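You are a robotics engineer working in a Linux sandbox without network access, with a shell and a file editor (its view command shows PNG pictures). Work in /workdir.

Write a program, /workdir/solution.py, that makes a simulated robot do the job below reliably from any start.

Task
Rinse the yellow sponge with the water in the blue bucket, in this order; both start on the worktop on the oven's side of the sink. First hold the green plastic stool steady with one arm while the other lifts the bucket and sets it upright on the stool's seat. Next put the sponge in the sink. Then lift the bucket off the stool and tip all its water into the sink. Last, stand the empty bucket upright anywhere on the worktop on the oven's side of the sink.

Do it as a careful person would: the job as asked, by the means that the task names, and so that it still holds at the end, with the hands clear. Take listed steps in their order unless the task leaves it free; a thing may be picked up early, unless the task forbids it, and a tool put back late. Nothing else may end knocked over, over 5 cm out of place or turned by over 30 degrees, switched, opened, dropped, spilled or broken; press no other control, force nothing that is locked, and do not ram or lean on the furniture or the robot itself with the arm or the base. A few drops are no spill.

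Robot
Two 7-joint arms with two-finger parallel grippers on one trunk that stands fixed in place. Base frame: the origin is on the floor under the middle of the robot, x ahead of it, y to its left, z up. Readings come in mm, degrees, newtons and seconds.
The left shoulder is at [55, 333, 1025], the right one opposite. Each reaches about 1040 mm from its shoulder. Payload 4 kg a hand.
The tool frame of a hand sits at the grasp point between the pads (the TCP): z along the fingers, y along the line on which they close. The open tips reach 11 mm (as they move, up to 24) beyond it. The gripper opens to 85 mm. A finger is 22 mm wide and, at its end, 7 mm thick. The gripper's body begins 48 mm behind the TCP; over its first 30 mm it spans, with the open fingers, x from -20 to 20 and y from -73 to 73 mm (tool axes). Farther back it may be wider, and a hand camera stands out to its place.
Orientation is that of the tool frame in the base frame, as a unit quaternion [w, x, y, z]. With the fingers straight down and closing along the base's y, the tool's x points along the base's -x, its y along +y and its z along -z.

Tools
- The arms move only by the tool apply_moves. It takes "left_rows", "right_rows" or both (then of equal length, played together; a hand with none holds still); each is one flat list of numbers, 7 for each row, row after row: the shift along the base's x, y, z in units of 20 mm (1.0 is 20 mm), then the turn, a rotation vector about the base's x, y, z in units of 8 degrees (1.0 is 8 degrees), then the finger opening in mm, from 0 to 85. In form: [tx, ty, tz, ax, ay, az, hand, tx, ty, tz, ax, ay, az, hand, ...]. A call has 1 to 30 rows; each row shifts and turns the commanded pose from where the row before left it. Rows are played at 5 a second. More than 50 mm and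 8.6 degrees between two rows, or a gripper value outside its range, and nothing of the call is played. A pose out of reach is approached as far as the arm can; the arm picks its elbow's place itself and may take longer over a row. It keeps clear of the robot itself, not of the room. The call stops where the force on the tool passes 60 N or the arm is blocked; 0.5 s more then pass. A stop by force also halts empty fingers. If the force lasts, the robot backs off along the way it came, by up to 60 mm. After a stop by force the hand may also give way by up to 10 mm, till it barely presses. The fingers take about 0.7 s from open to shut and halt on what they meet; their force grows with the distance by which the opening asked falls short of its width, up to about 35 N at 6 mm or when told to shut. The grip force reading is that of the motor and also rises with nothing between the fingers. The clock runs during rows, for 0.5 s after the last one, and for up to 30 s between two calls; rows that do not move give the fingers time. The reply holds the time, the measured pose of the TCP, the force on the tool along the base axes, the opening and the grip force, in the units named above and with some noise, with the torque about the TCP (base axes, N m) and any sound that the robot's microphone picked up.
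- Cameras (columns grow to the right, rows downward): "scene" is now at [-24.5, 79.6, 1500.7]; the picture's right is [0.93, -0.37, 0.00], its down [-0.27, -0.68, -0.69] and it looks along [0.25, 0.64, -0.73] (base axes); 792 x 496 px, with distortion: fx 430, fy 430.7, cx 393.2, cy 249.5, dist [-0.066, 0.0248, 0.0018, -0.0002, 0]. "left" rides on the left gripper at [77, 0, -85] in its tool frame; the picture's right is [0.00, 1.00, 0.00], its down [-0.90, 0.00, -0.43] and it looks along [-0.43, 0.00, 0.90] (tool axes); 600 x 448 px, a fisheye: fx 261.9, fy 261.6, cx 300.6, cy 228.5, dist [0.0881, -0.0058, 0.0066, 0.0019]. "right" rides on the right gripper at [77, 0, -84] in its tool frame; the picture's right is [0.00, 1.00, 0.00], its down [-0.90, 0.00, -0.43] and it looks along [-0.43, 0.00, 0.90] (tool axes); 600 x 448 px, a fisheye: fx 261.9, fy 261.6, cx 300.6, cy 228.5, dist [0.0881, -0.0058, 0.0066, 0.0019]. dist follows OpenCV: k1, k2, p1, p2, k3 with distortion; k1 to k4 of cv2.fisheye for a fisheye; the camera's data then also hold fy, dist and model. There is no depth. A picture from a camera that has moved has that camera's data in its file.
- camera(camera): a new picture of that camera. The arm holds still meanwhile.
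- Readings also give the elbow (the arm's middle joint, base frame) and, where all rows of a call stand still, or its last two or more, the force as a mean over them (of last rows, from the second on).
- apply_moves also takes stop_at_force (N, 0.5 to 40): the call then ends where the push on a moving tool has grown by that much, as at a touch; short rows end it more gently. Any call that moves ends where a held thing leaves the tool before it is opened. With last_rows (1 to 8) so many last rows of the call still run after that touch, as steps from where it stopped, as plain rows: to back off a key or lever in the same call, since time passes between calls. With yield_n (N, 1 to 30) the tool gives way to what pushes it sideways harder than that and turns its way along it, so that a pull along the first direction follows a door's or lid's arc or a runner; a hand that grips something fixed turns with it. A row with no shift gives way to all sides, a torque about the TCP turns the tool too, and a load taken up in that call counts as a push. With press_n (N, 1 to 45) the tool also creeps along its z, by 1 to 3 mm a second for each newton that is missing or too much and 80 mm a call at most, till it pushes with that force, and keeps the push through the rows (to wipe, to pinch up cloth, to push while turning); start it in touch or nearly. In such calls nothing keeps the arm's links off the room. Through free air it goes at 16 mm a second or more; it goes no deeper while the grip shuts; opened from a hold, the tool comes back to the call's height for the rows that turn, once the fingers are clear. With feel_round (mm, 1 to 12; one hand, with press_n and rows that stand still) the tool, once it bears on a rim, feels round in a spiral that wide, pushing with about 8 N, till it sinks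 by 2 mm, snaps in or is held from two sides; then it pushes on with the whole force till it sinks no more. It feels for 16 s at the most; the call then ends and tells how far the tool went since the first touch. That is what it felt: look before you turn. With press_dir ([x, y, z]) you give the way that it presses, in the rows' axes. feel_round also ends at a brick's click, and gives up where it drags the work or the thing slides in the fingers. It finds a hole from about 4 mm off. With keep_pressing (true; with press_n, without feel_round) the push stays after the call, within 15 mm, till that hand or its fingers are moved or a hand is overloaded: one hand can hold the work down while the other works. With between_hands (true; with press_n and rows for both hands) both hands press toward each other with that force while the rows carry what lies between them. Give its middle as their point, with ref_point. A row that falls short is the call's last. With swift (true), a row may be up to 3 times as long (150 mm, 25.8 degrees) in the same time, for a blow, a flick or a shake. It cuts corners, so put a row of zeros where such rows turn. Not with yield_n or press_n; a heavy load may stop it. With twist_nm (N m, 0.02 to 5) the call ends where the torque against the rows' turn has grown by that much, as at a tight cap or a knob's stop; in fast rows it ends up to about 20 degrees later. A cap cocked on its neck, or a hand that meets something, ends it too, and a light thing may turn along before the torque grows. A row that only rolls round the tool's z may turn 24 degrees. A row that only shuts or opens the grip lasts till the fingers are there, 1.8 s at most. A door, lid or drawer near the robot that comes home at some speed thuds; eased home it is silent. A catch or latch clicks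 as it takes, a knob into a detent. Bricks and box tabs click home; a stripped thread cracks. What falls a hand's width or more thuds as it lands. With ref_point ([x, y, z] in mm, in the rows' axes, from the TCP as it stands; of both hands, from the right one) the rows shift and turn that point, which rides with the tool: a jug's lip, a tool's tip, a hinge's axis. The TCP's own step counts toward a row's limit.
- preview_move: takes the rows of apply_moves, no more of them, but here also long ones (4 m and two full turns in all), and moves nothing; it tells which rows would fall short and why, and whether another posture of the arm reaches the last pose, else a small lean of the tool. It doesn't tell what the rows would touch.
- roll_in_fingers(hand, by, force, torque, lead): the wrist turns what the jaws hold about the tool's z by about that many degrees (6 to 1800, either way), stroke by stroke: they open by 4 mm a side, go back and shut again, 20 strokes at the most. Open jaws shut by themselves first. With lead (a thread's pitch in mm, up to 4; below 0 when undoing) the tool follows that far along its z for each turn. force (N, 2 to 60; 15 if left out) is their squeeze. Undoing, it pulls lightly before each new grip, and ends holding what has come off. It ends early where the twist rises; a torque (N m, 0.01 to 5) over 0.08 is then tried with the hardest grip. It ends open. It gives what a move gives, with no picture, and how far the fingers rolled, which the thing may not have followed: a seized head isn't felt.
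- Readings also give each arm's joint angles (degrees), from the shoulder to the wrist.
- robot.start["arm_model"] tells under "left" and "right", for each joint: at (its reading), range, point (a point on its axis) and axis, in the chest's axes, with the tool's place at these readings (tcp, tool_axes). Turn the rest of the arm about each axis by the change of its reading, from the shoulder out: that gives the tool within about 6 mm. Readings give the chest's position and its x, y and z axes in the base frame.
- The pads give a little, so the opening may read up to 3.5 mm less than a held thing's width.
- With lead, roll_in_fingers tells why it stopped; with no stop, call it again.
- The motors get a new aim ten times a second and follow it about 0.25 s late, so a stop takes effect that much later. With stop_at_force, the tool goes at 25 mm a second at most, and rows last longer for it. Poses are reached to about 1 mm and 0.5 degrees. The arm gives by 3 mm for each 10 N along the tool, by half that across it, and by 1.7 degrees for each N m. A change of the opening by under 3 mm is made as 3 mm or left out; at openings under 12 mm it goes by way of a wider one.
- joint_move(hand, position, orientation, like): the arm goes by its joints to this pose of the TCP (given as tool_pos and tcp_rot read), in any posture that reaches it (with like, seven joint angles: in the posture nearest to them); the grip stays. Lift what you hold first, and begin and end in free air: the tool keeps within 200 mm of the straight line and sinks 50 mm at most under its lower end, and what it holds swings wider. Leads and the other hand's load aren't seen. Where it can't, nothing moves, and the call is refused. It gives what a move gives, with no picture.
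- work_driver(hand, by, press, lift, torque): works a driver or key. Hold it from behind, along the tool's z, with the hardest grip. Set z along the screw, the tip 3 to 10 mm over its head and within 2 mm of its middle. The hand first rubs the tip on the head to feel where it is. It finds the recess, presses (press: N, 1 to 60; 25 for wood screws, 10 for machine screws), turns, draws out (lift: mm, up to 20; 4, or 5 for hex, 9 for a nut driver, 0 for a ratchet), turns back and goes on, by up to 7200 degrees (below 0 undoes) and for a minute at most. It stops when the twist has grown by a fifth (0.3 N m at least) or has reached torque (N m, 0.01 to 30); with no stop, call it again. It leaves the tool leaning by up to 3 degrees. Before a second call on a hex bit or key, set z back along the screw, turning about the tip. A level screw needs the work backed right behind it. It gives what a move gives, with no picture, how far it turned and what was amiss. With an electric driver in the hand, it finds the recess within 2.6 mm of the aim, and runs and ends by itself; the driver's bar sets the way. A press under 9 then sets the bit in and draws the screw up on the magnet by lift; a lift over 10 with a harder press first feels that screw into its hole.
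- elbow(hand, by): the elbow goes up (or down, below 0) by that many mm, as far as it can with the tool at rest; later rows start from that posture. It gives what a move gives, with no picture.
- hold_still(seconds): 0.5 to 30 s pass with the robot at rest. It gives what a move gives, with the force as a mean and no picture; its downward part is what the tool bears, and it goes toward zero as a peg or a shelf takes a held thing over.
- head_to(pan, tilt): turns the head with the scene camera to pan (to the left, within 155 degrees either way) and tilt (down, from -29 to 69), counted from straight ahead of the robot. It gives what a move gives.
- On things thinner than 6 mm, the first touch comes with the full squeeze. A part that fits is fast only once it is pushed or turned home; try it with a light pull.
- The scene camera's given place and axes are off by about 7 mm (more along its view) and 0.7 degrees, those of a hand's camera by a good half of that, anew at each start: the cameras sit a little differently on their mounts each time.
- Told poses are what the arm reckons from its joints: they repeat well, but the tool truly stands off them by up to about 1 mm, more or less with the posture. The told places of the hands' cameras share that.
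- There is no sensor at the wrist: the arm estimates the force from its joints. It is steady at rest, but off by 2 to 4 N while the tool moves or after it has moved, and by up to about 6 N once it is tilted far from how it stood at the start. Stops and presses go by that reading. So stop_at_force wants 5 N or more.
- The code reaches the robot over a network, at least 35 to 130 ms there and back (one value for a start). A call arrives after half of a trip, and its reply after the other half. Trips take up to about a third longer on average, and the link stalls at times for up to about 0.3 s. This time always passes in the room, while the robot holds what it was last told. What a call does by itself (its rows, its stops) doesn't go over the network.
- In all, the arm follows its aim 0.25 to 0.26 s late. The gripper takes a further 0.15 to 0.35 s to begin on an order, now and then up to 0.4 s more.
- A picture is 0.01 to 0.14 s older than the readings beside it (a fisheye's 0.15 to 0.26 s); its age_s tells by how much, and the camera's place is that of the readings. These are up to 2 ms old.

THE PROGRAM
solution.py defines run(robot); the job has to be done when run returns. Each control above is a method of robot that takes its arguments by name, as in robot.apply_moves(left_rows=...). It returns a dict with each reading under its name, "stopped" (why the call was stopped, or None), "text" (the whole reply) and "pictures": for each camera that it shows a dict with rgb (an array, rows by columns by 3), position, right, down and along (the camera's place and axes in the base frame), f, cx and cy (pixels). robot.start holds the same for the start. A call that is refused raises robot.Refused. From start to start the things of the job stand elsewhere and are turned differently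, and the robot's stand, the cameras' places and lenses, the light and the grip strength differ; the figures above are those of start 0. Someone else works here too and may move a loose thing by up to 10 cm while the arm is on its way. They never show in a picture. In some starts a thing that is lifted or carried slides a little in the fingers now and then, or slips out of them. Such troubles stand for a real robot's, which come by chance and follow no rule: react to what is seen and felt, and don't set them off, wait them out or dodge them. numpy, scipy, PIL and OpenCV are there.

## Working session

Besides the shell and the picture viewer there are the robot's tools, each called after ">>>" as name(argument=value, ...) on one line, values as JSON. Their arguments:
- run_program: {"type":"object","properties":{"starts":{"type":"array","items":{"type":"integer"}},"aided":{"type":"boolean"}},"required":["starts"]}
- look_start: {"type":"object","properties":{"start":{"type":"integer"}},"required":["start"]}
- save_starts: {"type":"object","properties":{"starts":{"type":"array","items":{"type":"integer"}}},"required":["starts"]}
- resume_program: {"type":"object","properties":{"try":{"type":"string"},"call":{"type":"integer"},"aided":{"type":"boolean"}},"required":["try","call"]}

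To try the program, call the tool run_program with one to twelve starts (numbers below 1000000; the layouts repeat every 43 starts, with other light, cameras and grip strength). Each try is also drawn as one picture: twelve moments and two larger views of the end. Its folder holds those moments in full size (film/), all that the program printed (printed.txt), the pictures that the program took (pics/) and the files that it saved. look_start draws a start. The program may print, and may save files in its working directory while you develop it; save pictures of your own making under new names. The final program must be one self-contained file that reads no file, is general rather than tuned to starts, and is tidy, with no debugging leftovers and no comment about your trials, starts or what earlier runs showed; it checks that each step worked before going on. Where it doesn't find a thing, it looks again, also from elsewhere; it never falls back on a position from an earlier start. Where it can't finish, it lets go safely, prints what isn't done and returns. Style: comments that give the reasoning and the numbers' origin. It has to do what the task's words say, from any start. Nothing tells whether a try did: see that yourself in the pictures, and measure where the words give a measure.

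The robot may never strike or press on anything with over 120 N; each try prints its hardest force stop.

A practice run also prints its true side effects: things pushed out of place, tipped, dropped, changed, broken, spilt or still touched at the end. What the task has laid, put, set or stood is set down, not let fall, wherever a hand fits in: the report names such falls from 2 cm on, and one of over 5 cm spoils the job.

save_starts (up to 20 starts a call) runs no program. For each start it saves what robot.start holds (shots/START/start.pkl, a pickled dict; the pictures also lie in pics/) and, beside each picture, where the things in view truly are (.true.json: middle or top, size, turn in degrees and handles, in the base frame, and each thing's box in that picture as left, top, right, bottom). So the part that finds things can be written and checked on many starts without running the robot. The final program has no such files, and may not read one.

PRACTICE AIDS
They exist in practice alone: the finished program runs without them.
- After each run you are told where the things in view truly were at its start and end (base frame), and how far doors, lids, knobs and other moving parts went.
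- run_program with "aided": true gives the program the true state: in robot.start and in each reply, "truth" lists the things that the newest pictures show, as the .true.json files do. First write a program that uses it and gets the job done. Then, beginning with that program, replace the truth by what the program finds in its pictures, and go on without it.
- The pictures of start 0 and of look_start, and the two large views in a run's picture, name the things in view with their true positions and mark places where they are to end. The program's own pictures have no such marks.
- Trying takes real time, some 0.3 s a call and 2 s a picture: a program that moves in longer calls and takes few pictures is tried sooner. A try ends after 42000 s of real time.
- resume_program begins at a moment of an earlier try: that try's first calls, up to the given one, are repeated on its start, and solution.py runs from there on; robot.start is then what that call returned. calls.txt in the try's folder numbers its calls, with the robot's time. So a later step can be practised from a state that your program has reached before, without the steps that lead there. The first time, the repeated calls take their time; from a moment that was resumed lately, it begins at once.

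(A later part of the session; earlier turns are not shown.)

```bash
cd /workdir && cat src/40_plans.py
```

```text
# ----------------------------------------------------------------------------
# Plans for the steps of the job.
# ----------------------------------------------------------------------------
def stack_poses(poses):
    """A list of (positions, axes), one for each stage, as two arrays with the stages on axis 1."""
    count = max(len(np.atleast_2d(p)) for p, _ in poses)
    return (np.stack([np.broadcast_to(p, (count, 3)) for p, _ in poses], 1),
            np.stack([np.broadcast_to(R, (count, 3, 3)) for _, R in poses], 1))


Chain = namedtuple("Chain", "score arm grip strokes joins")


def find_chains(scene, arm, grips, families, joins, good=28):
    """Ways to do a stroke of each family with one grip, best first.

    joins: the stage of each stroke at which it joins the carrying. The search ends early once
    a few chains score as good.
    """
    chains = []
    for grip in grips:
        for wrist_flip in (1, -1):
            found = [((), 0.0)]
            for k, family in enumerate(families):
                strokes = family(scene, arm, grip, wrist_flip)[:6]
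                found = [(chain + (s,), way + (sweep(chain[-1].q[joins[k - 1]], s.q[joins[k]]) if k else 0))
                         for chain, way in found for s in strokes]
                if not found:
                    break
            scored = [Chain(0.7 * min(s.score for s in chain) + 0.3 * np.mean([s.score for s in chain])
                            - 0.003 * way - grip.cost, arm, grip, chain, joins) for chain, way in found]
            chains += best_first(scored)[:3]
        if sum(chain.score > good for chain in chains) >= 4:
            break
    return best_first(chains)


def best_first(options):
    return sorted(options, key=lambda option: -option.score)


def nearest_arms(point):
    return sorted(ARMS.values(), key=lambda arm: length(arm.shoulder - point))


def carry_routes(scene, chain):
    """The routes from each stroke of the chain to the next, or None."""
    mover, routes = chain.grip.carrier(scene, chain.arm), []
    stops = [stroke.q[join] for stroke, join in zip(chain.strokes, chain.joins)]
    for start, goal in zip(stops, stops[1:]):
        routes.append(find_route(mover, start, goal))
        if routes[-1] is None:
            return None
    return routes


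def routed(scene, chains, alone=False):
    """Those of the chains that have routes, each with them. alone: the other arm will make way."""
    for chain in chains[:8]:
        routes = carry_routes(scene.with_arm(other_arm(chain.arm), None) if alone else scene, chain)
        if routes:
            yield chain, routes


def chain_space(scene, chain, routes):
    """Spheres round all the space that the arm and its load will take."""
    postures = [np.linspace(a, b, int(sweep(a, b) / 150) + 2) for route in routes for a, b in zip(route, route[1:])]
    return chain.grip.carrier(scene, chain.arm).swept(np.concatenate(postures + [s.q for s in chain.strokes]))


# --- Holding the stool -------------------------------------------------------
def leg_grips(scene, arm, to=None):
    """Strokes that take a leg between the jaws, one finger through the side of the stool.

    Given a Place, they go on to draw the stool there and to leave it.
    """
    stages = [(scene.stool, back) for back in (110, 50, 0)] + [(to, back) for back in (0, 50, 110) if to]

    def shape(x):
        leg = np.minimum(x[:, 0] * 8, 7.9).astype(int)
        face, side = rot_z(leg // 2 * np.pi / 2), leg % 2 * 2 - 1
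        height, pitch = between(x[:, 1], 265, 305), between(x[:, 2], 20, 62) * DEG
        half = leg_half_width(height)
        p = apply(face, vec(half - 10, side * (half - 24), height))
        R = axes_from(apply(face, vec(-np.cos(pitch), 0, -np.sin(pitch))), either(x[:, 3:4]) * UP)
        return (*stack_poses([(place.to_base(p - back * R[..., 2]), place.axes @ R) for place, back in stages]), 0.0)

    movers = [Mover(replace(scene, stool=place), arm, 85, near={"stool": 20} if back < 100 else {})
              for place, back in stages]
    return find_strokes(shape, 4, movers, samples=3000 * len(stages), rounds=4)


def seat_presses(scene, arm):
    """Strokes that put both shut fingertips on the seat's margin, clear of the bucket to come."""
    def shape(x):
        along = (x[:, 0] * 4 % 1 * 2 - 1) * (SEAT_HALF - 22)
        side = rot_z(scene.stool.yaw + np.floor(x[:, 0] * 4) * np.pi / 2)
        tip = scene.stool.origin + apply(side, vec(SEAT_HALF - 22, along, SEAT_Z + 5))
        heading, pitch = between(x[:, 1], -4, 4), between(x[:, 2], 20, 80) * DEG
        z = vec(np.cos(heading) * np.cos(pitch), np.sin(heading) * np.cos(pitch), -np.sin(pitch))
        R = axes_from(z, either(x[:, 3:4]) * UP)
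        p = tip - 20 * z
        return (*stack_poses([(p + 30 * UP - 15 * z, R), (p, R)]), 0.05 * (SEAT_HALF - np.abs(along)))

    mover = Mover(scene, arm, 0, near={"stool": 15})
    return find_strokes(shape, 4, [mover, mover], samples=20000, rounds=8)


# --- The bucket --------------------------------------------------------------
CARRY_TILT = 30 * DEG
FULL_WEIGHT = 13.0      # N; it reads 10 to 13 with its water, 3.5 without
FAR_FOOT = np.array([2 - BASE_RADIUS, 0, 0])
FAR_LIP = np.array([-RIM_RADIUS, 0, BUCKET_HEIGHT])


class RimGrip:
    """A pinch on the bucket's wall, 30 mm under the rim.

    The bucket's frame has its origin in the middle of the base and x towards the pinch. Upright,
    a full bucket (13 N at 135 mm) would pry the jaws open. So it is rolled up on the far edge of
    its foot and carried tilted by CARRY_TILT, nearly as it hangs; the water runs only from 70
    degrees on. The hand may lean along the rim, and flip turns it by half a turn.
    """
    WALL = unit([-0.12, 0, -1])

    def __init__(self, lean, flip):
        # One way the camera comes down beside the rim; far the other way, less of the pads is on the wall.
        self.cost = np.interp(lean / DEG, [-18, 0, 33, 45, 54], [4, 0, 3, 11, 20])
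        self.sag = np.interp(lean / DEG, [33, 54], [6, 12]) * DEG       # what the jaws give under the hanging bucket
        self.point = vec(133.5, 0, 235 + max(lean / DEG - 33, 0) / 2)   # past 33 degrees the palm would meet the rim
        self.axes = axes_from(self.WALL, np.array([0.0, flip, 0])) @ rot_y(lean)
        self.level = apply(rot_y(CARRY_TILT), UP) @ self.axes

    def tool(self, point, at, heading, tilt, sag=0.0):
        """The tool pose that brings this point of the bucket to at; the bucket tilts by sag more than the tool."""
        return (at + apply(rot_z(heading) @ rot_y(-tilt - sag), self.point - point),
                rot_z(heading) @ rot_y(-tilt) @ self.axes)

    def load(self, spheres=BUCKET_SPHERES, sag=0.0):
        return np.c_[(spheres[:, :3] - self.point) @ rot_y(sag) @ self.axes, spheres[:, 3]]

    def poses(self, base, heading, sag=0.0, draw=0.0):
        """Over the rim, pinching, half rolled, rolled, lifted. draw: how far the foot slides towards the hand."""
        foot, slide = base + apply(rot_z(heading), FAR_FOOT), apply(rot_z(heading), vec(draw, 0, 0))
        p, R = self.tool(FAR_FOOT, foot, heading, 0.0)
        return stack_poses([(p - 85 * apply(rot_z(heading), self.WALL), R), (p, R),
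                            self.tool(FAR_FOOT, foot + slide / 2, heading, CARRY_TILT / 2, sag / 2),
                            self.tool(FAR_FOOT, foot + slide, heading, CARRY_TILT, sag),
                            self.tool(FAR_FOOT, foot + slide + (52 - sag / DEG) * UP, heading, CARRY_TILT, sag)])

    def movers(self, scene, arm):
        """Those that go with poses(); what the bucket stands on touches only its lower part."""
        bare = Mover(scene, arm, 60, without=["bucket"])
        rolling = Mover(scene, arm, 15, self.load(BUCKET_TOP), FULL_WEIGHT / 2, without=["bucket"])
        return [bare, Mover(scene, arm, 60, self.load(BUCKET_TOP), without=["bucket"]), rolling, rolling,
                self.carrier(scene, arm)]

    def standing(self, p, R):
        """Where the bucket stands upright if the tool is at this pose; the heading points at the pinch."""
        B = R @ inverse(self.axes)
        return Place(*(p - B @ self.point)[:2], np.arctan2(B[1, 0], B[0, 0]))

    def carrier(self, scene, arm):
        return Mover(scene, arm, 15, self.load(sag=self.sag), FULL_WEIGHT, without=["bucket"], level=self.level)


RIM_GRIPS = [RimGrip(lean * DEG, flip) for lean in (0, 18, 33, 45, -18, 54) for flip in (1, -1)]


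def rim_cost(from_bail):
    """The bare half of the rim holds best. The bail's grip lies within 17 degrees and its lugs at 90;
    between them the jaws would take in the wire too, and let the bucket slide when that swings."""
    return np.interp(np.abs(wrap(from_bail)) / DEG, [20, 30, 68, 78, 102, 114, 128], [90, 35, 35, 70, 70, 10, 0])


def bucket_lifts(scene, arm, grip, wrist_flip):
    """Rolling takes the hand 150 mm outwards. Where reach or room is short, the foot is drawn in to make up for it."""
    def shape(x):
        heading, draw = x[:, 0] * 2 * np.pi, 180 * np.maximum(2 * x[:, 1] - 1, 0)
        return (*grip.poses(scene.bucket.origin + scene.bucket_z * UP, heading, draw=draw),
                rim_cost(heading - scene.bucket.yaw) + 0.08 * draw)

    return find_strokes(shape, 2, grip.movers(scene, arm), wrist_flip)


def seat_landings(scene, arm, grip, wrist_flip):
    """The bucket goes on the middle of the seat, or up to 70 mm off it where the robot is in the way."""
    def shape(x):
        heading = x[:, 0] * 2 * np.pi
        shift = apply(rot_z(x[:, 1] * 2 * np.pi), vec(70 * x[:, 2] ** 2, 0, 0))
        foot = shift + apply(rot_z(heading - scene.stool.yaw), FAR_FOOT)
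        cost = 0.25 * length(shift) + 0.3 * np.maximum(np.abs(foot).max(1) - (SEAT_HALF - 40), 0)
        return (*grip.poses(scene.stool.to_base(shift) + SEAT_Z * UP, heading, grip.sag), cost)

    return find_strokes(shape, 3, grip.movers(scene, arm), wrist_flip, rounds=4)


def worktop_landings(scene, arm, grip, wrist_flip, towards=None):
    """On the bare stretch between the sink's flange and the things at the oven's end.

    The place is off the sponge, as near to the point towards as may be, and else well inside.
    """
    def shape(x):
        local = vec(between(x[:, 1], -495, -390), between(x[:, 2], -185, 40), WORKTOP_Z)
        spot = scene.kitchen.to_base(local)
        if towards is None:
            cost = 0.2 * (np.maximum(local[:, 0] + 420, 0) + np.maximum(-160 - local[:, 1], 0))
        else:
            cost = 0.15 * (length((spot - towards)[:, :2]) - length((scene.bucket.origin - towards)[:2]))
        if scene.sponge and scene.sponge_z == WORKTOP_Z:
            cost = cost + np.maximum(BASE_RADIUS + 90 - length((spot - scene.sponge.origin)[:, :2]), 0)
        return (*grip.poses(spot, x[:, 0] * 2 * np.pi, grip.sag), cost)

    return find_strokes(shape, 3, grip.movers(scene, arm), wrist_flip)


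# The pour. Between 65 and 78 degrees the water weighs on the pinch with up to 1 N m, which may pry the
# jaws open. So there the bucket goes low enough for its foot to rest on the worktop, and it keeps
# advancing: a foot that trails cannot jam. Each stage has the bucket's tilt, the TCP's height over the
# worktop, the lip's advance, the weight in the hand, and how far it may stand back or aside to spare reach.
POUR_TILTS, POUR_HEIGHTS, POUR_ADVANCES, POUR_WEIGHTS, POUR_BEFORE, POUR_AFTER = np.array([
    (27 * DEG, 352, -60, FULL_WEIGHT, 1, 0),
    (45 * DEG, 360, -100, FULL_WEIGHT, 0.5, 0),
    (59 * DEG, 345, -110, FULL_WEIGHT, 0, 0),       # the foot is 25 mm up
    (65 * DEG, 309, -45, 12, 0, 0),                 # it touches
    (72 * DEG, 293, -15, 11, 0, 0),                 # the water runs
    (79 * DEG, 272, 15, 6, 0, 0),                   # 0.15 l is left
    (89 * DEG, 292, 15, 4, 0, 0.5),
    (101 * DEG, 295, 15, 4, 0, 1)]).T
POUR_SAG = 3 * DEG      # by which the tool tilts more than the bucket
POUR_PROPPED, POUR_WET = range(3, 6), range(4, 8)
THROW = 30.0            # mm that the stream flies forward on its way down


def pours(scene, arm, grip, wrist_flip, onto=None):
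    """Pours whose stream falls well inside the sink, and on the point onto if there is one."""
    def inside(points):
        return (SINK_HALF - np.abs(scene.kitchen.to_local(points)[..., :2])).min(-1)

    def shape(x):
        spot = scene.kitchen.to_base(vec(*((2 * x[:, 1:3] - 1) * (SINK_HALF - 45)).T, 0))[:, None]
        swings = between(x[:, 3:5], -40, 40) * DEG
        heading = x[:, :1] * 2 * np.pi + swings @ [POUR_BEFORE, POUR_AFTER]
        forward = -rot_z(heading)[..., 0]
        back = unit((arm.shoulder - spot) * [1, 1, 0]) * (200 * x[:, 5:6] * POUR_BEFORE)[..., None]
        lip = spot + back + POUR_ADVANCES[:, None] * forward
        p, R = grip.tool(FAR_LIP, lip, heading, POUR_TILTS + POUR_SAG, -POUR_SAG)
        p[..., 2] = WORKTOP_Z + POUR_HEIGHTS
        stream = np.minimum(inside(lip - 25 * forward), inside(lip + (THROW + 50) * forward))[:, POUR_WET].min(1)
        foot = inside(lip - 260 * forward)[:, POUR_PROPPED].max(1)
        cost = (0.1 * np.maximum(100 - stream, 0) + 2 * np.maximum(45 - stream, 0) + 2 * np.maximum(foot + 35, 0)
                + 3 * np.abs(swings).sum(1))
        if onto is not None:
            cost = cost + 0.2 * np.maximum(length((spot[:, 0] + THROW * forward[:, POUR_WET[0]] - onto)[:, :2]) - 10, 0)
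        return p, R, cost

    load = np.concatenate([grip.load(), grip.load(sag=-8 * DEG)])
    movers = [grip.carrier(scene, arm)] + [Mover(scene, arm, 15, load, weight, without=["bucket"], near={"counter": 0})
                                           for weight in POUR_WEIGHTS[1:]]
    return find_strokes(shape, 6, movers, wrist_flip, samples=4000, rounds=6)


def stream_point(grip, pour):
    """Where most of this pour's water meets the sink's floor."""
    B = pour.R[POUR_WET[:2]] @ inverse(grip.axes)
    points = pour.p[POUR_WET[:2]] + B @ (FAR_LIP - grip.point) + THROW * unit(B[..., 2] * [1, 1, 0])
    return vec(*points.mean(0)[:2], SINK_FLOOR_Z)


def stool_chains(scene, arm):
    return find_chains(scene, arm, RIM_GRIPS, [bucket_lifts, seat_landings], [-1, -1])


Hold = namedtuple("Hold", "score ease arm stroke pressing chain")


def stool_holds(scene):
    """Ways to hold the stool that leave the other arm a way to bring the bucket, best first.

    A grip on a leg holds it in all directions, so it counts for more than a press on the seat.
    The ease is the worst score of any stroke.
    """
    holds, alone = [], scene.without_arms()
    for carrier in nearest_arms(scene.bucket.origin + WORKTOP_Z * UP):
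        holder = other_arm(carrier)
        for chain in stool_chains(alone, carrier)[:6]:
            landing = chain.strokes[1]
            kept_free = replace(alone, bucket=chain.grip.standing(landing.p[1], landing.R[1]), bucket_z=SEAT_Z,
                                reserved=chain.grip.carrier(alone, carrier).swept(landing.q[1:]))
            for family, bonus in ((leg_grips, 25), (seat_presses, 0)):
                for stroke in family(kept_free, holder)[:2]:
                    if carry_routes(alone.with_arm(holder, stroke.q[-1]), chain):
                        score = min(stroke.score, 25) + bonus * min(stroke.room / 15, 1) + 0.5 * chain.score
                        ease = min(s.score for s in (stroke, *chain.strokes))
                        holds.append(Hold(score, ease, holder, stroke, family is seat_presses, chain))
                if holds and best_first(holds)[0].score > 55:
                    return best_first(holds)
    return best_first(holds)


def either_arm(scene, point, search, enough=15):
    """The options of the arm nearer to the point, and of the other too if those are poor."""
    options = []
    for arm in nearest_arms(point):
        options = best_first(options + search(scene.with_arm(other_arm(arm), None), arm))
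        if options and options[0].score > enough:
            break
    return options


def pour_chains(scene, onto=None):
    """Ways to lift the bucket, pour it and stand it on the worktop, best first."""
    families = [bucket_lifts, lambda *args: pours(*args, onto), worktop_landings]
    return either_arm(scene, (scene.bucket.origin + scene.kitchen.origin) / 2,
                      lambda alone, arm: find_chains(alone, arm, RIM_GRIPS, families, [-1, 0, -1], good=22))


# --- Making a cramped start workable -----------------------------------------
Move = namedtuple("Move", "score arm stroke")
STOOL_OUTLINE = np.concatenate([apply(rot_z(k * np.pi / 2), vec(1, np.linspace(-1, 1, 7), 0)) * leg_half_width(z)
                                + z * UP for k in range(4) for z in (20, 420)])


def stool_draws(scene, place):
    return either_arm(scene, scene.stool.origin, lambda alone, arm: [
        Move(stroke.score, arm, stroke) for stroke in leg_grips(alone, arm, place)])


def roomier_stool_places(scene):
    """Places at which one arm reaches the stool and the other can set the bucket on it: the best two of each
    ring round its present place, from the inside out."""
    alone = scene.without_arms()
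    grips = [(arm, grip, flip) for arm in ARMS.values() for grip in RIM_GRIPS for flip in (1, -1)
             if any(lift.score > 10 for lift in bucket_lifts(alone, arm, grip, flip))]
    fixed = [alone.solids(ARMS["left"])[name] for name in ("robot", "counter", "kitchen")]

    def ease(place, carrier):
        there, landing = replace(alone, stool=place), 0
        press = max((s.score for s in seat_presses(there, other_arm(carrier))), default=0)
        for arm, grip, flip in grips:
            if arm is carrier and 10 < press and landing < min(press, 25):
                landing = max([landing] + [s.score for s in seat_landings(there, arm, grip, flip)])
        return min(press, landing)

    for radius in (90, 140, 190, 240):
        # It may stand right against the cupboards now, but has to draw clear of everything.
        places = [Place(*(scene.stool.origin + shift)[:2], scene.stool.yaw) for shift in ring(radius, 0, radius // 4)
                  if all(solid.distance(scene.stool.to_base(STOOL_OUTLINE) + share * shift).min() > 18 * share
                         for solid in fixed for share in (0.3, 0.6, 1))]
        eases = [max((ease(place, arm) for arm in {row[0] for row in grips}), default=0) for place in places]
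        yield from (places[k] for k in np.argsort(eases)[:-3:-1] if eases[k] > 12)


def easing_draws(scene):
    """Draws of the stool after which it can be held and reached with ease."""
    for place in islice(roomier_stool_places(scene), 6):
        for draw in stool_draws(scene, place)[:1]:
            if draw.score > 10 and any(hold.ease > 10 for hold in stool_holds(replace(scene, stool=place))[:1]):
                yield draw


def bucket_relays(scene):
    """Ways to stand the bucket nearer to the farther arm, each with its routes."""
    arm, taker = nearest_arms(scene.bucket.origin)
    families = [bucket_lifts, lambda *args: worktop_landings(*args, taker.shoulder)]
    return routed(scene, find_chains(scene.without_arms(), arm, RIM_GRIPS, families, [-1, -1]), alone=True)


# --- The sponge --------------------------------------------------------------
TOOL_DOWN = np.diag([-1.0, 1.0, -1.0])


class SpongeGrip:
    """A grip across the sponge's width, the hand leaning towards one of its ends.

    inset: how far from the middle, towards that end, the fingers take it. The lowest edge of
    the fingertips, which reach 21 mm past the TCP and are 22 mm wide, comes 27 mm under its top.
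    """
    OPENING = 80

    def __init__(self, size, lean, inset):
        self.size, self.cost = np.array(size), 6 * lean ** 2 + 0.15 * abs(inset)
        self.squeeze = 0.68 * size[1]       # squashed by a third, it pushes back with 8 N
        self.axes = TOOL_DOWN @ rot_y(lean)
        self.point = vec(inset, 0, size[2] - 27 + 21 * np.cos(lean) + 11 * abs(np.sin(lean)))

    def tool(self, base, heading, tilt):
        """The tool pose for the sponge on base; a tilt stands it on the edge of one end."""
        S = rot_z(heading) @ rot_y(tilt)
        raised = base + 0.47 * self.size[0] * np.abs(np.sin(tilt))[..., None] * UP
        return raised + apply(S, self.point), S @ self.axes

    def carrier(self, scene, arm):
        inside = lattice((-1, 0, 1), (-1, 1), (-1, 1)) * (self.size / 2 - 16) + self.size[2] / 2 * UP
        return Mover(scene, arm, 50, with_radius((inside - self.point) @ self.axes, 20))


def sponge_grips(size):
    return [SpongeGrip(size, lean * DEG, share * size[0]) for lean, share in
            ((0, 0), (22, 0), (-22, 0), (38, 0), (22, 0.2), (-22, -0.2), (40, 0.2), (54, 0.1), (66, 0.2))]


def sponge_picks(scene, arm, grip, wrist_flip):
    """The light sponge turns into line between the jaws, so these may come a little askew."""
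    def shape(x):
        skew = 15 * DEG * (2 * x[:, 1] - 1) ** 3
        along = scene.sponge.yaw + (x[:, 0] < 0.5) * np.pi
        p, R = grip.tool(scene.sponge.origin + WORKTOP_Z * UP, along, 0 * along)
        R = rot_z(skew) @ R
        return (*stack_poses([(p + 60 * UP - 30 * R[..., 2], R), (p, R), (p + 70 * UP, R)]), 60 * np.abs(skew))

    free, close = Mover(scene, arm, grip.OPENING), Mover(scene, arm, grip.OPENING, near={"counter": 22})
    return [s for s in find_strokes(shape, 2, [free, close, free], wrist_flip, samples=900) if s.room > 12]


def sponge_landings(scene, arm, grip, wrist_flip, aim):
    """Strokes that lay the sponge on the sink's floor, close to aim."""
    def shape(x):
        base = scene.kitchen.to_base(vec(*((2 * x[:, :2] - 1) * (SINK_HALF - 65)).T, SINK_FLOOR_Z))
        tilt = 22 * DEG * (2 * x[:, 3] - 1) ** 3
        p, R = grip.tool(base, x[:, 2] * 2 * np.pi, tilt)
        rise = (WORKTOP_Z - SINK_FLOOR_Z + 45) * UP - 100 * x[:, 4:5] * R[..., 2] * [1, 1, 0]
        cost = 0.15 * np.maximum(length(base - aim) - 10, 0) + 30 * np.abs(tilt)
        return (*stack_poses([(p + rise, R), (p + rise / 2, R), (p, R)]), cost)

    free = grip.carrier(scene, arm)
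    close = Mover(scene, arm, grip.OPENING, near={"counter": 12})
    return find_strokes(shape, 5, [free, free, close], wrist_flip, samples=3000, rounds=4)


def sponge_chains(scene, aim):
    families = [sponge_picks, lambda *args: sponge_landings(*args, aim)]
    return either_arm(scene, (scene.sponge.origin + aim) / 2,
                      lambda alone, arm: find_chains(alone, arm, sponge_grips(scene.sponge_size), families, [-1, 0]))


DRAG_OPENING = 30


def sponge_drags(scene):
    """Ways to draw the sponge with the fingertips from the wall or from the edge of reach.

    Two fingertips keep it from turning. They dent it by 10 mm on its trailing half: pressed on the
    leading half, it would roll over.
    """
    half, top = np.array(scene.sponge_size[:2]) / 2, (WORKTOP_Z + scene.sponge_size[2]) * UP

    def search(alone, arm):
        def shape(x):
            goal = scene.kitchen.to_base(vec(between(x[:, 0], -560, -350), between(x[:, 1], -150, 150), 0))
            pull, trail = goal - scene.sponge.origin, between(x[:, 2:3], 12, 25)
            heading, pitch = between(x[:, 3], -4, 4), between(x[:, 4], 20, 80) * DEG
            z = vec(np.cos(heading) * np.cos(pitch), np.sin(heading) * np.cos(pitch), -np.sin(pitch))
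            R = axes_from(z, either(x[:, 5:6]) * UP)
            touch = scene.sponge.origin - trail * unit(pull)
            tips = scene.sponge.to_local(np.stack([touch + 18 * R[..., 1], touch - 18 * R[..., 1]]))
            margin = (half - np.abs(tips[..., :2])).min((0, 2))
            cost = (0.03 * length(pull) + 0.3 * np.maximum(90 - length(pull), 0) + 2 * np.maximum(13 - margin, 0)
                    + 0.08 * np.maximum(length(goal + top - arm.shoulder) - 620, 0) - 0.2 * trail[:, 0] - 6 * pitch)
            # The tips reach 22 mm past the TCP, and their lower edge lies 11 mm off the middle.
            p = touch + top - 22 * z + 11 * axes_from(z, UP)[..., 0]
            return (*stack_poses([(p + 45 * UP, R), (p - 10 * UP, R),
                                  (p + pull - 10 * UP, R), (p + pull + 60 * UP, R)]), cost)

        movers = [Mover(alone, arm, opening, near={"counter": 22}) for opening in [85] + [DRAG_OPENING] * 3]
        return [Move(s.score, arm, s) for s in find_strokes(shape, 6, movers, samples=15000, rounds=5)]

    return either_arm(scene, scene.sponge.origin, search)


# --- Looking, and making way -------------------------------------------------
CAMERA_PLACE = np.array([77.0, 0, -85])     # in the tool frame


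def viewpoints(scene, arm, name, target, earlier):
    """Postures in which the hand's camera looks down on a thing from elsewhere than in the earlier views, best first.

    The part of its picture that is free of fingers lies about 13 degrees off the tool's z; from
    270 mm on, the bucket's rim fits into it.
    """
    others = [solid for key, solid in scene.solids(arm).items() if key != name]

    def shape(x):
        heading, elevation = x[:, 0] * 2 * np.pi, between(x[:, 1], 25, 88) * DEG
        out = vec(np.cos(heading) * np.cos(elevation), np.sin(heading) * np.cos(elevation), np.sin(elevation))
        R = axes_from(-out, UP) @ rot_z(x[:, 2] * 2 * np.pi) @ rot_y(between(x[:, 4], 8, 18) * DEG)
        sight = out * between(x[:, 3:4], 270, 480)
        line = target + np.array([0.4, 0.6, 0.8])[:, None, None] * sight
        hidden = np.maximum(70 - np.min([solid.distance(line) for solid in others], (0, 1)), 0)
        alike = sum(np.maximum(150 - length(target + sight - view.position), 0) for view in earlier)
        cost = 25 * (np.pi / 2 - elevation) + 0.4 * (hidden + alike) + 8 * x[:, 3]
        return (target + sight - apply(R, CAMERA_PLACE))[:, None], R[:, None], cost

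    strokes = find_strokes(shape, 5, [Mover(scene, arm, 85)], samples=6000, rounds=2, plenty=55)
    return [s.q[0] for s in sorted(strokes, key=lambda s: 0.005 * sweep(s.q[0], scene.q[arm.name]) - s.score)]


def resting_postures(scene, arm):
    """Postures with plenty of room all round, those nearest to the present one first."""
    now, mover = scene.q[arm.name], Mover(scene, arm, scene.opening[arm.name])
    spread = RANDOM.uniform(0.1, 1.5, (4000, 1)) * [1, 0.6, 0.6, 0.6, 0.3, 0.6, 0.2]
    q = np.clip(now + RANDOM.normal(size=spread.shape) * spread, Q_LOW + 15 * DEG, Q_HIGH - 15 * DEG)
    score = np.minimum(mover.room(q), 70) - 0.008 * sweep(q, now)
    return list(q[unlike(q, score, 6)])
```

```bash
cd /workdir && cat src/30_search.py src/50_body.py dbg.py
```

```text
# ----------------------------------------------------------------------------
# Searching: strokes (short runs of tool poses) and routes (ways between them).
# ----------------------------------------------------------------------------
PLENTY = 40.0       # mm of room that covers the errors of sight (15) and of the spheres (10) well
RANDOM = np.random.default_rng(0)
LEVERS = np.array([800, 800, 500, 550, 300, 350, 200.0])    # mm that the hand sweeps for a radian of each joint

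Stroke = namedtuple("Stroke", "score room q p R")


def between(x, low, high):
    return low + (high - low) * x


def either(x):
    return np.where(x < 0.5, -1.0, 1.0)


def sweep(a, b):
    """About how far the arm moves between two postures, in mm."""
    return length((a - b) * LEVERS)


def find_strokes(shape, dims, movers, wrist_flip=None, samples=1500, rounds=3, plenty=PLENTY):
    """The best unlike strokes of a family, best first, by a shrinking random search.

    shape maps rows of dims numbers in 0..1 to (positions, axes, cost), with a pose for each
    mover. Four more numbers choose the posture. The score is the room, up to plenty, less the cost.
    """
    arm = movers[0].arm

    def evaluate(x, floor):
        p, R, cost = shape(x[:, :dims])
        swivel = between(x[:, -4:-3], -2.2, 2.2) + between(x[:, -3:-2], -0.3, 0.3) * np.linspace(0, 1, len(movers))
        flip = either(x[:, -1:]) if wrist_flip is None else wrist_flip
        q = arm.solve(p, R, swivel, either(x[:, -2:-1]), flip)
        # Reach to spare leaves room for corrections; a jump between poses betrays a singularity.
        spare = UPPER_ARM + FOREARM - length(p - HAND * R[..., 2] - arm.shoulder).max(1)
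        jump = np.abs(np.diff(q, axis=1)).max((1, 2), initial=0)
        room = np.minimum(joint_room(q).min(1), 50 * DEG - jump) * Mover.MM_PER_RADIAN
        room = np.minimum(np.minimum(room, 3 * spare), plenty)
        cost = cost + 2 * np.abs(swivel[:, 0]) + 3 * np.abs(swivel[:, -1] - swivel[:, 0])
        alive = np.argsort(cost - room)[:len(x) // 3]
        for k, mover in enumerate(movers):
            alive = alive[(room - cost)[alive] > floor]
            room[alive] = np.minimum(room[alive], mover.room(q[alive, k]))
        return [a[alive] for a in (x, room - cost, room, q, p, R)]

    pool = evaluate(RANDOM.random((samples, dims + 4)), -150)
    for k in range(rounds + 1):
        best = unlike(pool[3][:, 0], pool[1], 12)
        pool = [a[best] for a in pool]
        if k == rounds or not best or pool[1][0] < -120 * 0.6 ** k:
            break
        parents = pool[0][RANDOM.integers(len(best), size=samples // 4)]
        x = np.clip(parents + RANDOM.normal(size=parents.shape) * max(0.05 * 0.6 ** k, 0.004), 0, 1)
        pool = [np.concatenate(pair) for pair in zip(pool, evaluate(x, pool[1][-1] - 1))]
    return [Stroke(*row) for row in zip(*pool[1:]) if row[1] > 0]


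def unlike(postures, scores, count):
    """Indices of the best postures that lie well apart."""
    left, chosen = np.argsort(-scores), []
    while len(left) and len(chosen) < count:
        chosen.append(left[0])
        left = left[sweep(postures[left], postures[left[0]]) > 300]
    return chosen


class Router:
    """Ways in joint space between two postures: two random trees, then short cuts."""
    STEP, GRAIN = 260.0, 22.0       # mm of sweep: a tree's edge, and the spacing of the checks

    def __init__(self, mover, start, goal, need):
        self.mover, self.ends, self.need = mover, np.array([start, goal]), need
        self.end_rooms = mover.rooms(self.ends)

    def passes(self, q):
        """Close to a cramped end, less room will do."""
        eased = self.end_rooms - 3 + 0.04 * np.maximum(sweep(q[..., None, :], self.ends) - 60, 0)[..., None]
        return (self.mover.rooms(q) >= np.minimum(self.need, eased.min(-2))).all(-1)

    def clear(self, a, b):
        steps = int(np.max(sweep(a, b)) / self.GRAIN) + 2
        return self.passes(np.linspace(a, b, steps)[1:]).all(0)

    def find(self, rounds):
        if self.clear(*self.ends):
            return list(self.ends)
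        trees = [(end[None], np.array([-1])) for end in self.ends]
        for k in range(2 * rounds):
            (nodes, parents), others = trees[k % 2], trees[1 - k % 2][0]
            aims = np.concatenate([others[-4:], self._samples(nodes, 20)])
            nearest = sweep(aims[:, None], nodes).argmin(1)
            a = nodes[nearest]
            part = np.minimum(1, self.STEP * RANDOM.uniform(0.3, 1, len(a)) / np.maximum(sweep(a, aims), 1))
            b = self.mover.levelled(a + (aims - a) * part[:, None])
            good = np.flatnonzero((sweep(a, b) < 1.5 * self.STEP) & self.passes(b))
            if len(good):
                good = good[self.clear(a[good], b[good])]
            if not len(good):
                continue
            trees[k % 2] = np.concatenate([nodes, b[good]]), np.r_[parents, nearest[good]]
            gaps = sweep(b[good, None], others)
            mine, theirs = np.unravel_index(gaps.argmin(), gaps.shape)
            bridge = self._bridge(b[good[mine]], others[theirs])
            if bridge is not None:
                path = self._branch(trees[k % 2], len(nodes) + mine)[::-1] + bridge
                path += self._branch(trees[1 - k % 2], theirs)
                return self._shortened(path[::-1] if k % 2 else path)
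        return None

    def _samples(self, nodes, count):
        """A third each: anywhere, about the straight way, and about the tree."""
        n = count // 3
        anywhere = RANDOM.uniform(Q_LOW, Q_HIGH, (n, 7))
        along = between(RANDOM.random((n, 1)), *self.ends) + RANDOM.normal(0, 0.6, (n, 7))
        about = nodes[RANDOM.integers(len(nodes), size=n)] + RANDOM.normal(0, 0.3, (n, 7))
        return np.concatenate([anywhere, along, about])

    def _bridge(self, a, b):
        """The postures between a and b on a straight, levelled way, or None if it is blocked."""
        way = np.linspace(a, b, int(sweep(a, b) / self.STEP) + 2)
        if len(way) > 2:
            way[1:-1] = self.mover.levelled(way[1:-1])
        if sweep(way[1:], way[:-1]).max() < 2 * self.STEP and self.passes(way).all() \
                and self.clear(way[:-1], way[1:]).all():
            return list(way[1:-1])
        return None

    @staticmethod
    def _branch(tree, index):
        path = []
        while index >= 0:
            path.append(tree[0][index])
            index = tree[1][index]
        return path

    def _shortened(self, path):
        for _ in range(40):
            i, j = np.sort(RANDOM.choice(len(path), 2, replace=False))
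            bridge = self._bridge(path[i], path[j]) if j > i + 1 else None
            if bridge is not None:
                path = path[:i + 1] + bridge + path[j:]
        kept = [0]
        while kept[-1] < len(path) - 1:
            i = kept[-1]
            kept.append(next(j for j in range(len(path) - 1, i, -1) if j == i + 1 or self.clear(path[i], path[j])))
        return [path[i] for i in kept]


# The rooms (see Mover.rooms) that a route should leave, from ample to scant. A load needs more than
# the arm, as it may hang 10 degrees otherwise than reckoned.
NEEDS = [(35, 70, 35), (28, 45, 28), (18, 25, 18), (8, 12, 8)]


def find_route(mover, start, goal, needs=NEEDS[:3], known=None, rounds=50):
    """Postures from start to goal with as much of the needed room as can be had, or None.

    known: the postures of a route found earlier from close by.
    """
    if known is not None:
        path = np.array([start, *known[1:]])
        if Router(mover, start, goal, NEEDS[2]).clear(path[:-1], path[1:]).all():
            return list(path)
    for need in needs:
        path = Router(mover, start, goal, need).find(rounds)
        if path:
            return path
    return None


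# ----------------------------------------------------------------------------
# Moving the robot.
# ----------------------------------------------------------------------------
class Hitch(Exception):
    """A step did not work."""


class Body:
    """The robot's controls in terms of poses and postures; keeps the scene's arms up to date."""

    def __init__(self, robot):
        self.robot, self.readings = robot, {}
        self.scene = Scene({}, {name: 85 for name in ARMS})
        self._note(robot.start)

    def _note(self, reply):
        self.readings.update(reply)
        for name in ARMS:
            self.scene.q[name] = np.array(self.readings[name + "_joint angles"]) * DEG
        return reply

    def call(self, control, **arguments):
        return self._note(getattr(self.robot, control)(**arguments))

    def pose(self, arm):
        w, x, y, z = self.readings[arm.name + "_tcp_rot"]
        return np.array(self.readings[arm.name + "_tool_pos"]), Rotation.from_quat([x, y, z, w]).as_matrix()

    def width(self, arm):
        return self.readings[arm.name + "_width"]

    def weight(self, arm, seconds=0.6):
        """What the hand bears, in N; below zero if it presses down."""
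        return -self.call("hold_still", seconds=seconds)[arm.name + "_ft_force"][2]

    def rows(self, arm, rows, **options):
        flat = [float(value) for row in rows for value in (*row, self.scene.opening[arm.name])]
        return self.call("apply_moves", **{arm.name + "_rows": flat}, **options)

    def grip(self, arm, opening):
        """Open or shut the jaws; gives the width at which they come to rest."""
        if opening != self.scene.opening[arm.name]:
            self.scene.opening[arm.name] = opening
            self.rows(arm, np.zeros((3, 6)))
        return self.width(arm)

    # --- Straight moves ---
    def glide(self, arm, positions, axes, pace=1.0, guard=None):
        """Straight lines through tool poses, at pace times 75 mm or 15 degrees a second.

        Tells whether the way was free; a push that grows by guard newtons ends it.
        """
        p, R = self.pose(arm)
        rows, options = [], {"stop_at_force": guard} if guard else {}
        for next_p, next_R in zip(positions, axes):
            step = np.r_[(next_p - p) / 20, Rotation.from_matrix(next_R @ R.T).as_rotvec() / (8 * DEG)]
            count = int(max(length(step[:3]) / 0.75, length(step[3:]) / 0.375) / pace) + 1
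            rows += [step / count] * count
            p, R = next_p, next_R
        return not any(self.rows(arm, rows[k:k + 30], **options)["stopped"] for k in range(0, len(rows), 30))

    def is_at(self, arm, p, R):
        """Within what the arm gives under the bucket or in a firm touch."""
        now_p, now_R = self.pose(arm)
        return length(now_p - p) < 15 and Rotation.from_matrix(now_R @ R.T).magnitude() < 6 * DEG

    def reach(self, arm, stroke, stage, shift=0.0, **options):
        """Glide to a stage of a stroke; tells whether the way was free.

        The robot picks the elbow's place itself and may run into a joint's end. Then the arm
        goes the rest of the way by its joints, in the planned posture.
        """
        p, R = stroke.p[stage] + shift, stroke.R[stage]
        for _ in range(2):
            if not self.glide(arm, [p], [R], **options):
                return False
            if self.is_at(arm, p, R):
                return True
        q = arm.like(stroke.q[stage], p, R)
        if sweep(q, self.scene.q[arm.name]) < 900:
            self.move_joints(arm, q)
        if not self.is_at(arm, p, R):
            raise Hitch(f"the {arm.name} arm fell short")
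        return True

    # --- Moves by the joints ---
    def swing(self, arm, q):
        """Tells whether the way was free."""
        p, R = arm.pose(q)
        try:
            return not self.call("joint_move", hand=arm.name, position=p.tolist(), like=(q / DEG).tolist(),
                                 orientation=np.roll(Rotation.from_matrix(R).as_quat(), 1).tolist())["stopped"]
        except self.robot.Refused:      # its own planner found no way, so the tool is led along this one
            return self.glide(arm, *arm.pose(np.linspace(self.scene.q[arm.name], q, 8)[1:]))

    def move_joints(self, arm, q):
        """Go straight to a posture; tells whether the robot settled close to it. If stopped, it backs off."""
        start = self.scene.q[arm.name]
        if sweep(start, q) > 5 and not self.swing(arm, q):
            stop = self.scene.q[arm.name]
            self.swing(arm, between(min(1, 150 / max(sweep(start, stop), 1)), stop, start))
            raise Hitch(f"the {arm.name} arm was stopped on its way")
        elbows = arm.links(np.array([self.scene.q[arm.name], q]))[3]
        return length(elbows[0] - elbows[1]) < 30 and sweep(self.scene.q[arm.name], q) < 400

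    def _legs(self, arm, start, goal):
        """Cut a way where joint_move would leave it: that allows 200 mm of bulge and 50 of sag."""
        way = arm.pose(np.linspace(start, goal, 15))[0]
        bulge = length(way - np.linspace(way[0], way[-1], 15)).max()
        if bulge < 140 and way[:, 2].min() > min(way[0, 2], way[-1, 2]) - 30:
            return [goal]
        middle = (start + goal) / 2
        return self._legs(arm, start, middle) + self._legs(arm, middle, goal)

    def travel(self, mover, goal, known=None):
        """Find a route to the posture and take it; tells whether it arrived.

        Where the robot settles on another elbow than asked, the rest of the way is checked anew.
        """
        arm = mover.arm
        for _ in range(5):
            path = find_route(mover, self.scene.q[arm.name], goal, NEEDS, known)
            if path is None:
                break
            stops = [q for a, b in zip(path, path[1:]) for q in self._legs(arm, a, b)]
            while stops and self.move_joints(arm, stops[0]):
                del stops[0]
            if self.is_at(arm, *arm.pose(goal)) and sweep(self.scene.q[arm.name], goal) < 600:
                return True
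            known = stops if len(stops) > 1 else None
        return False

    def travel_empty(self, arm, goal):
        return self.travel(Mover(self.scene, arm, self.scene.opening[arm.name]), goal)

    def make_way(self, arm, reserved=None):
        """Take an empty arm well clear of everything, and of the reserved spheres."""
        scene = replace(self.scene, reserved=reserved)
        if Mover(scene, arm, scene.opening[arm.name]).room(scene.q[arm.name]) < PLENTY + 5:
            any(self.travel_empty(arm, q) for q in resting_postures(scene, arm))

    def face(self, point):
        """Turn the head to a point; its camera sits about 1500 mm up, on the mast."""
        x, y, z = point - np.array([-50, 0, 1500])
        pan, tilt = np.arctan2(y, x) / DEG, np.arctan2(-z, np.hypot(x, y)) / DEG
        self.call("head_to", pan=float(np.clip(pan, -150, 150)), tilt=float(np.clip(tilt, -25, 68)))


# ---- practice-only logging ----
import time as _time, builtins as _b
_file = open("log.txt", "w", buffering=1)
def print(*a):
    _b.print(*a, file=_file)
    if isinstance(a[0], str) and a[0].startswith(("Hitch", "Done", "Not done", "Letting")): _b.print(*a)
_T = {}
def _truth(body):
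    T = {t["name"]: t for t in body.readings.get("truth") or []}
    _T.update(T); return T
def _fmt(a): return np.round(np.asarray(a, float)).astype(int).tolist()
def _log(body, tag, arm=None):
    r = body.readings; T = _truth(body)
    s = "%6.1f #%d %s" % (r["clock"], getattr(body, "_n", 0), tag)
    if arm: s += " F %s w %.1f q %s" % (r[arm.name + "_ft_force"], r[arm.name + "_width"], _fmt(body.scene.q[arm.name] / DEG))
    if "bucket" in T: s += " | b %s y%d t%d" % (_fmt(T["bucket"]["centre"]), T["bucket"]["yaw"] - 90, T["bucket"]["tilt"])
    if "plastic stool" in T: s += " st %s %d" % (_fmt(T["plastic stool"]["centre"][:2]), T["plastic stool"]["yaw"])
    if "sponge" in T: s += " sp %s" % _fmt(T["sponge"]["centre"])
    print(s)
def _wrap(owner, name, after):
    f = getattr(owner, name) if not isinstance(owner, dict) else owner[name]
    def g(*a, **k):
        t = _time.process_time(); out = f(*a, **k); after(out, _time.process_time() - t, *a, **k); return out
    owner.__setitem__(name, g) if isinstance(owner, dict) else setattr(owner, name, g)
_call = Body.call
def _dbg_call(self, control, **a):
    self._n = getattr(self, "_n", 0) + 1
    try: r = _call(self, control, **a)
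    except Exception as e:
        self._n -= 1; print("      REFUSED", control, str(e)[:150]); raise
    _truth(self)
    odd = [l for l in r["text"].split("\n") if any(w in l for w in ("sound", "hear", "thud", "short", "left the"))]
    if (r["stopped"] and "stop_at_force" not in a) or odd: print("      #%d %s STOPPED %s %s" % (self._n, control, r["stopped"], odd))
    return r
Body.call = _dbg_call
def _err(name, place):
    t = _T.get({"stool": "plastic stool"}.get(name, name))
    if place is None: return "None"
    s = "%s y%d" % (_fmt(place.origin[:2]), place.yaw / DEG)
    if t:
        s += " err %s" % _fmt(place.origin[:2] - t["centre"][:2])
        if name == "bucket": s += " %d" % (wrap(place.yaw - (t["yaw"] - 90) * DEG) / DEG)
        if name == "stool": s += " %d" % (wrap(place.yaw - t["yaw"] * DEG, np.pi / 2) / DEG)
    return s
def _kit(e):
    k = e.scene.kitchen; t = _T.get("sink bowl inside")
    print("   kitchen", _fmt(k.origin[:2]), round(k.yaw / DEG, 1), t and ("err", _fmt(k.origin[:2] - t["top"][:2])))
_wrap(Eyes, "survey", lambda o, t, e: (_kit(e), print("   bucket", _err("bucket", e.scene.bucket), "stool", _err("stool", e.scene.stool))))
_wrap(Eyes, "sharpen_kitchen", lambda o, t, e, v: _kit(e))
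_fs = find_standing
_fits = []
def find_standing(*a):
    global _last
    _last = f = _fs(*a); _fits.append(f); return f
def _lastfit():
    s = " ".join("[h%d seen %d stray %.2f firm %d]" % (f.shape.height, *f[1:4]) for f in _fits if f); _fits.clear(); return s
_wrap(Eyes, "sight", lambda o, t, e, n, v: print("   #%d sight" % getattr(e.body, "_n", 0), n, "hand" if v[-1].on_hand else "head", o, _err(n, getattr(e.scene, n)) if o else _err(n, _last and _last.place), e.scene.height(n), _lastfit()))
_wrap(Eyes, "recheck", lambda o, t, e, n, a: print("   #%d recheck" % e.body._n, n, _err(n, o), _lastfit()))
_wrap(Eyes, "measure", lambda o, t, e, n: _log(e.body, "measured %s %s" % (n, _err(n, getattr(e.scene, n)))))
_wrap(Eyes, "sponge_share", lambda o, t, e, a: _log(e.body, "yellow %.3f" % o, a))
_wrap(globals(), "likeliest_heading", lambda o, t, e: print("   heading %d lead %.1f" % (o[0] / DEG, o[1])))
def _chain(c): return "%s sc %d rooms %s scores %s grip %s" % (c.arm.name, c.score, _fmt([s.room for s in c.strokes]), _fmt([s.score for s in c.strokes]), RIM_GRIPS.index(c.grip) if c.grip in RIM_GRIPS else (round(np.arcsin(-(TOOL_DOWN @ c.grip.axes)[2, 0]) / DEG), _fmt(c.grip.point)))
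_wrap(globals(), "stool_holds", lambda o, t, *a: print("   PLAN hold %.0fs" % t, o and (o[0].arm.name, "press" if o[0].pressing else "leg", round(o[0].stroke.room), "ease %d" % o[0].ease, _chain(o[0].chain))))
_wrap(globals(), "stool_draws", lambda o, t, sc, pl: print("   PLAN draw %.0fs" % t, _fmt(pl.origin - sc.stool.origin), o and (o[0].arm.name, round(o[0].stroke.room))))
_wrap(globals(), "pour_chains", lambda o, t, *a: print("   PLAN pour %.0fs" % t, o and _chain(o[0])))
_wrap(globals(), "sponge_chains", lambda o, t, *a: print("   PLAN sponge %.0fs" % t, o and _chain(o[0])))
_wrap(globals(), "sponge_drags", lambda o, t, *a: print("   PLAN drag %.0fs" % t, o and (o[0].arm.name, round(o[0].stroke.room), _fmt(o[0].stroke.p[2] - o[0].stroke.p[1]))))
_wrap(Body, "reach", lambda o, t, b, arm, s, k, shift=0.0, **kw: _log(b, " reach %d %s %s off %s" % (k, kw.get("guard", ""), "free" if o else "TOUCH", _fmt(b.pose(arm)[0] - s.p[k])), arm))
_wrap(Body, "move_joints", lambda o, t, b, arm, q: o or _log(b, " STRAYED want %s" % _fmt(q / DEG), arm))
def _route(o, t, m, *a, **k):
    if o is None: print("   no route %.0fs" % t)
    elif m.level is not None and len(a) > 2:
        r = m.rooms(np.concatenate([np.linspace(x, y, 12) for x, y in zip(o, o[1:])]))
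        print("   carry route %d stops, rooms min %s ends %s %s %.0fs" % (len(o), _fmt(r.min(0)), _fmt(r[0]), _fmt(r[-1]), t))
_wrap(globals(), "find_route", _route)
_wrap(Body, "weight", lambda o, t, b, arm, *a: _log(b, " weight %.1f" % o, arm))
_grip = Body.grip
def _dbg_grip(self, arm, opening):
    new = opening != self.scene.opening[arm.name]; w = _grip(self, arm, opening)
    if new and opening < 60: _log(self, " grip %d" % opening, arm)
    return w
Body.grip = _dbg_grip
for _n in ("hold_stool", "lift_bucket", "set_bucket_down", "pour", "drag_sponge", "let_go", "draw_stool", "relay_bucket"):
    _wrap(Job, _n, lambda o, t, j, *a, _n=_n: _log(j.body, "== " + _n))

_is_at = Body.is_at
def _dbg_is_at(self, arm, p, R):
    ok = _is_at(self, arm, p, R)
    if not ok:
        P, Q = self.pose(arm)
        _log(self, " NOT AT off %s %.1f deg T %s stopped %s | %s" % (_fmt(P - p), Rotation.from_matrix(Q @ R.T).magnitude() / DEG, self.readings[arm.name + "_torque"], self.readings["stopped"], self.readings["text"].split("\n")[0][:300]), arm)
    return ok
Body.is_at = _dbg_is_at
```

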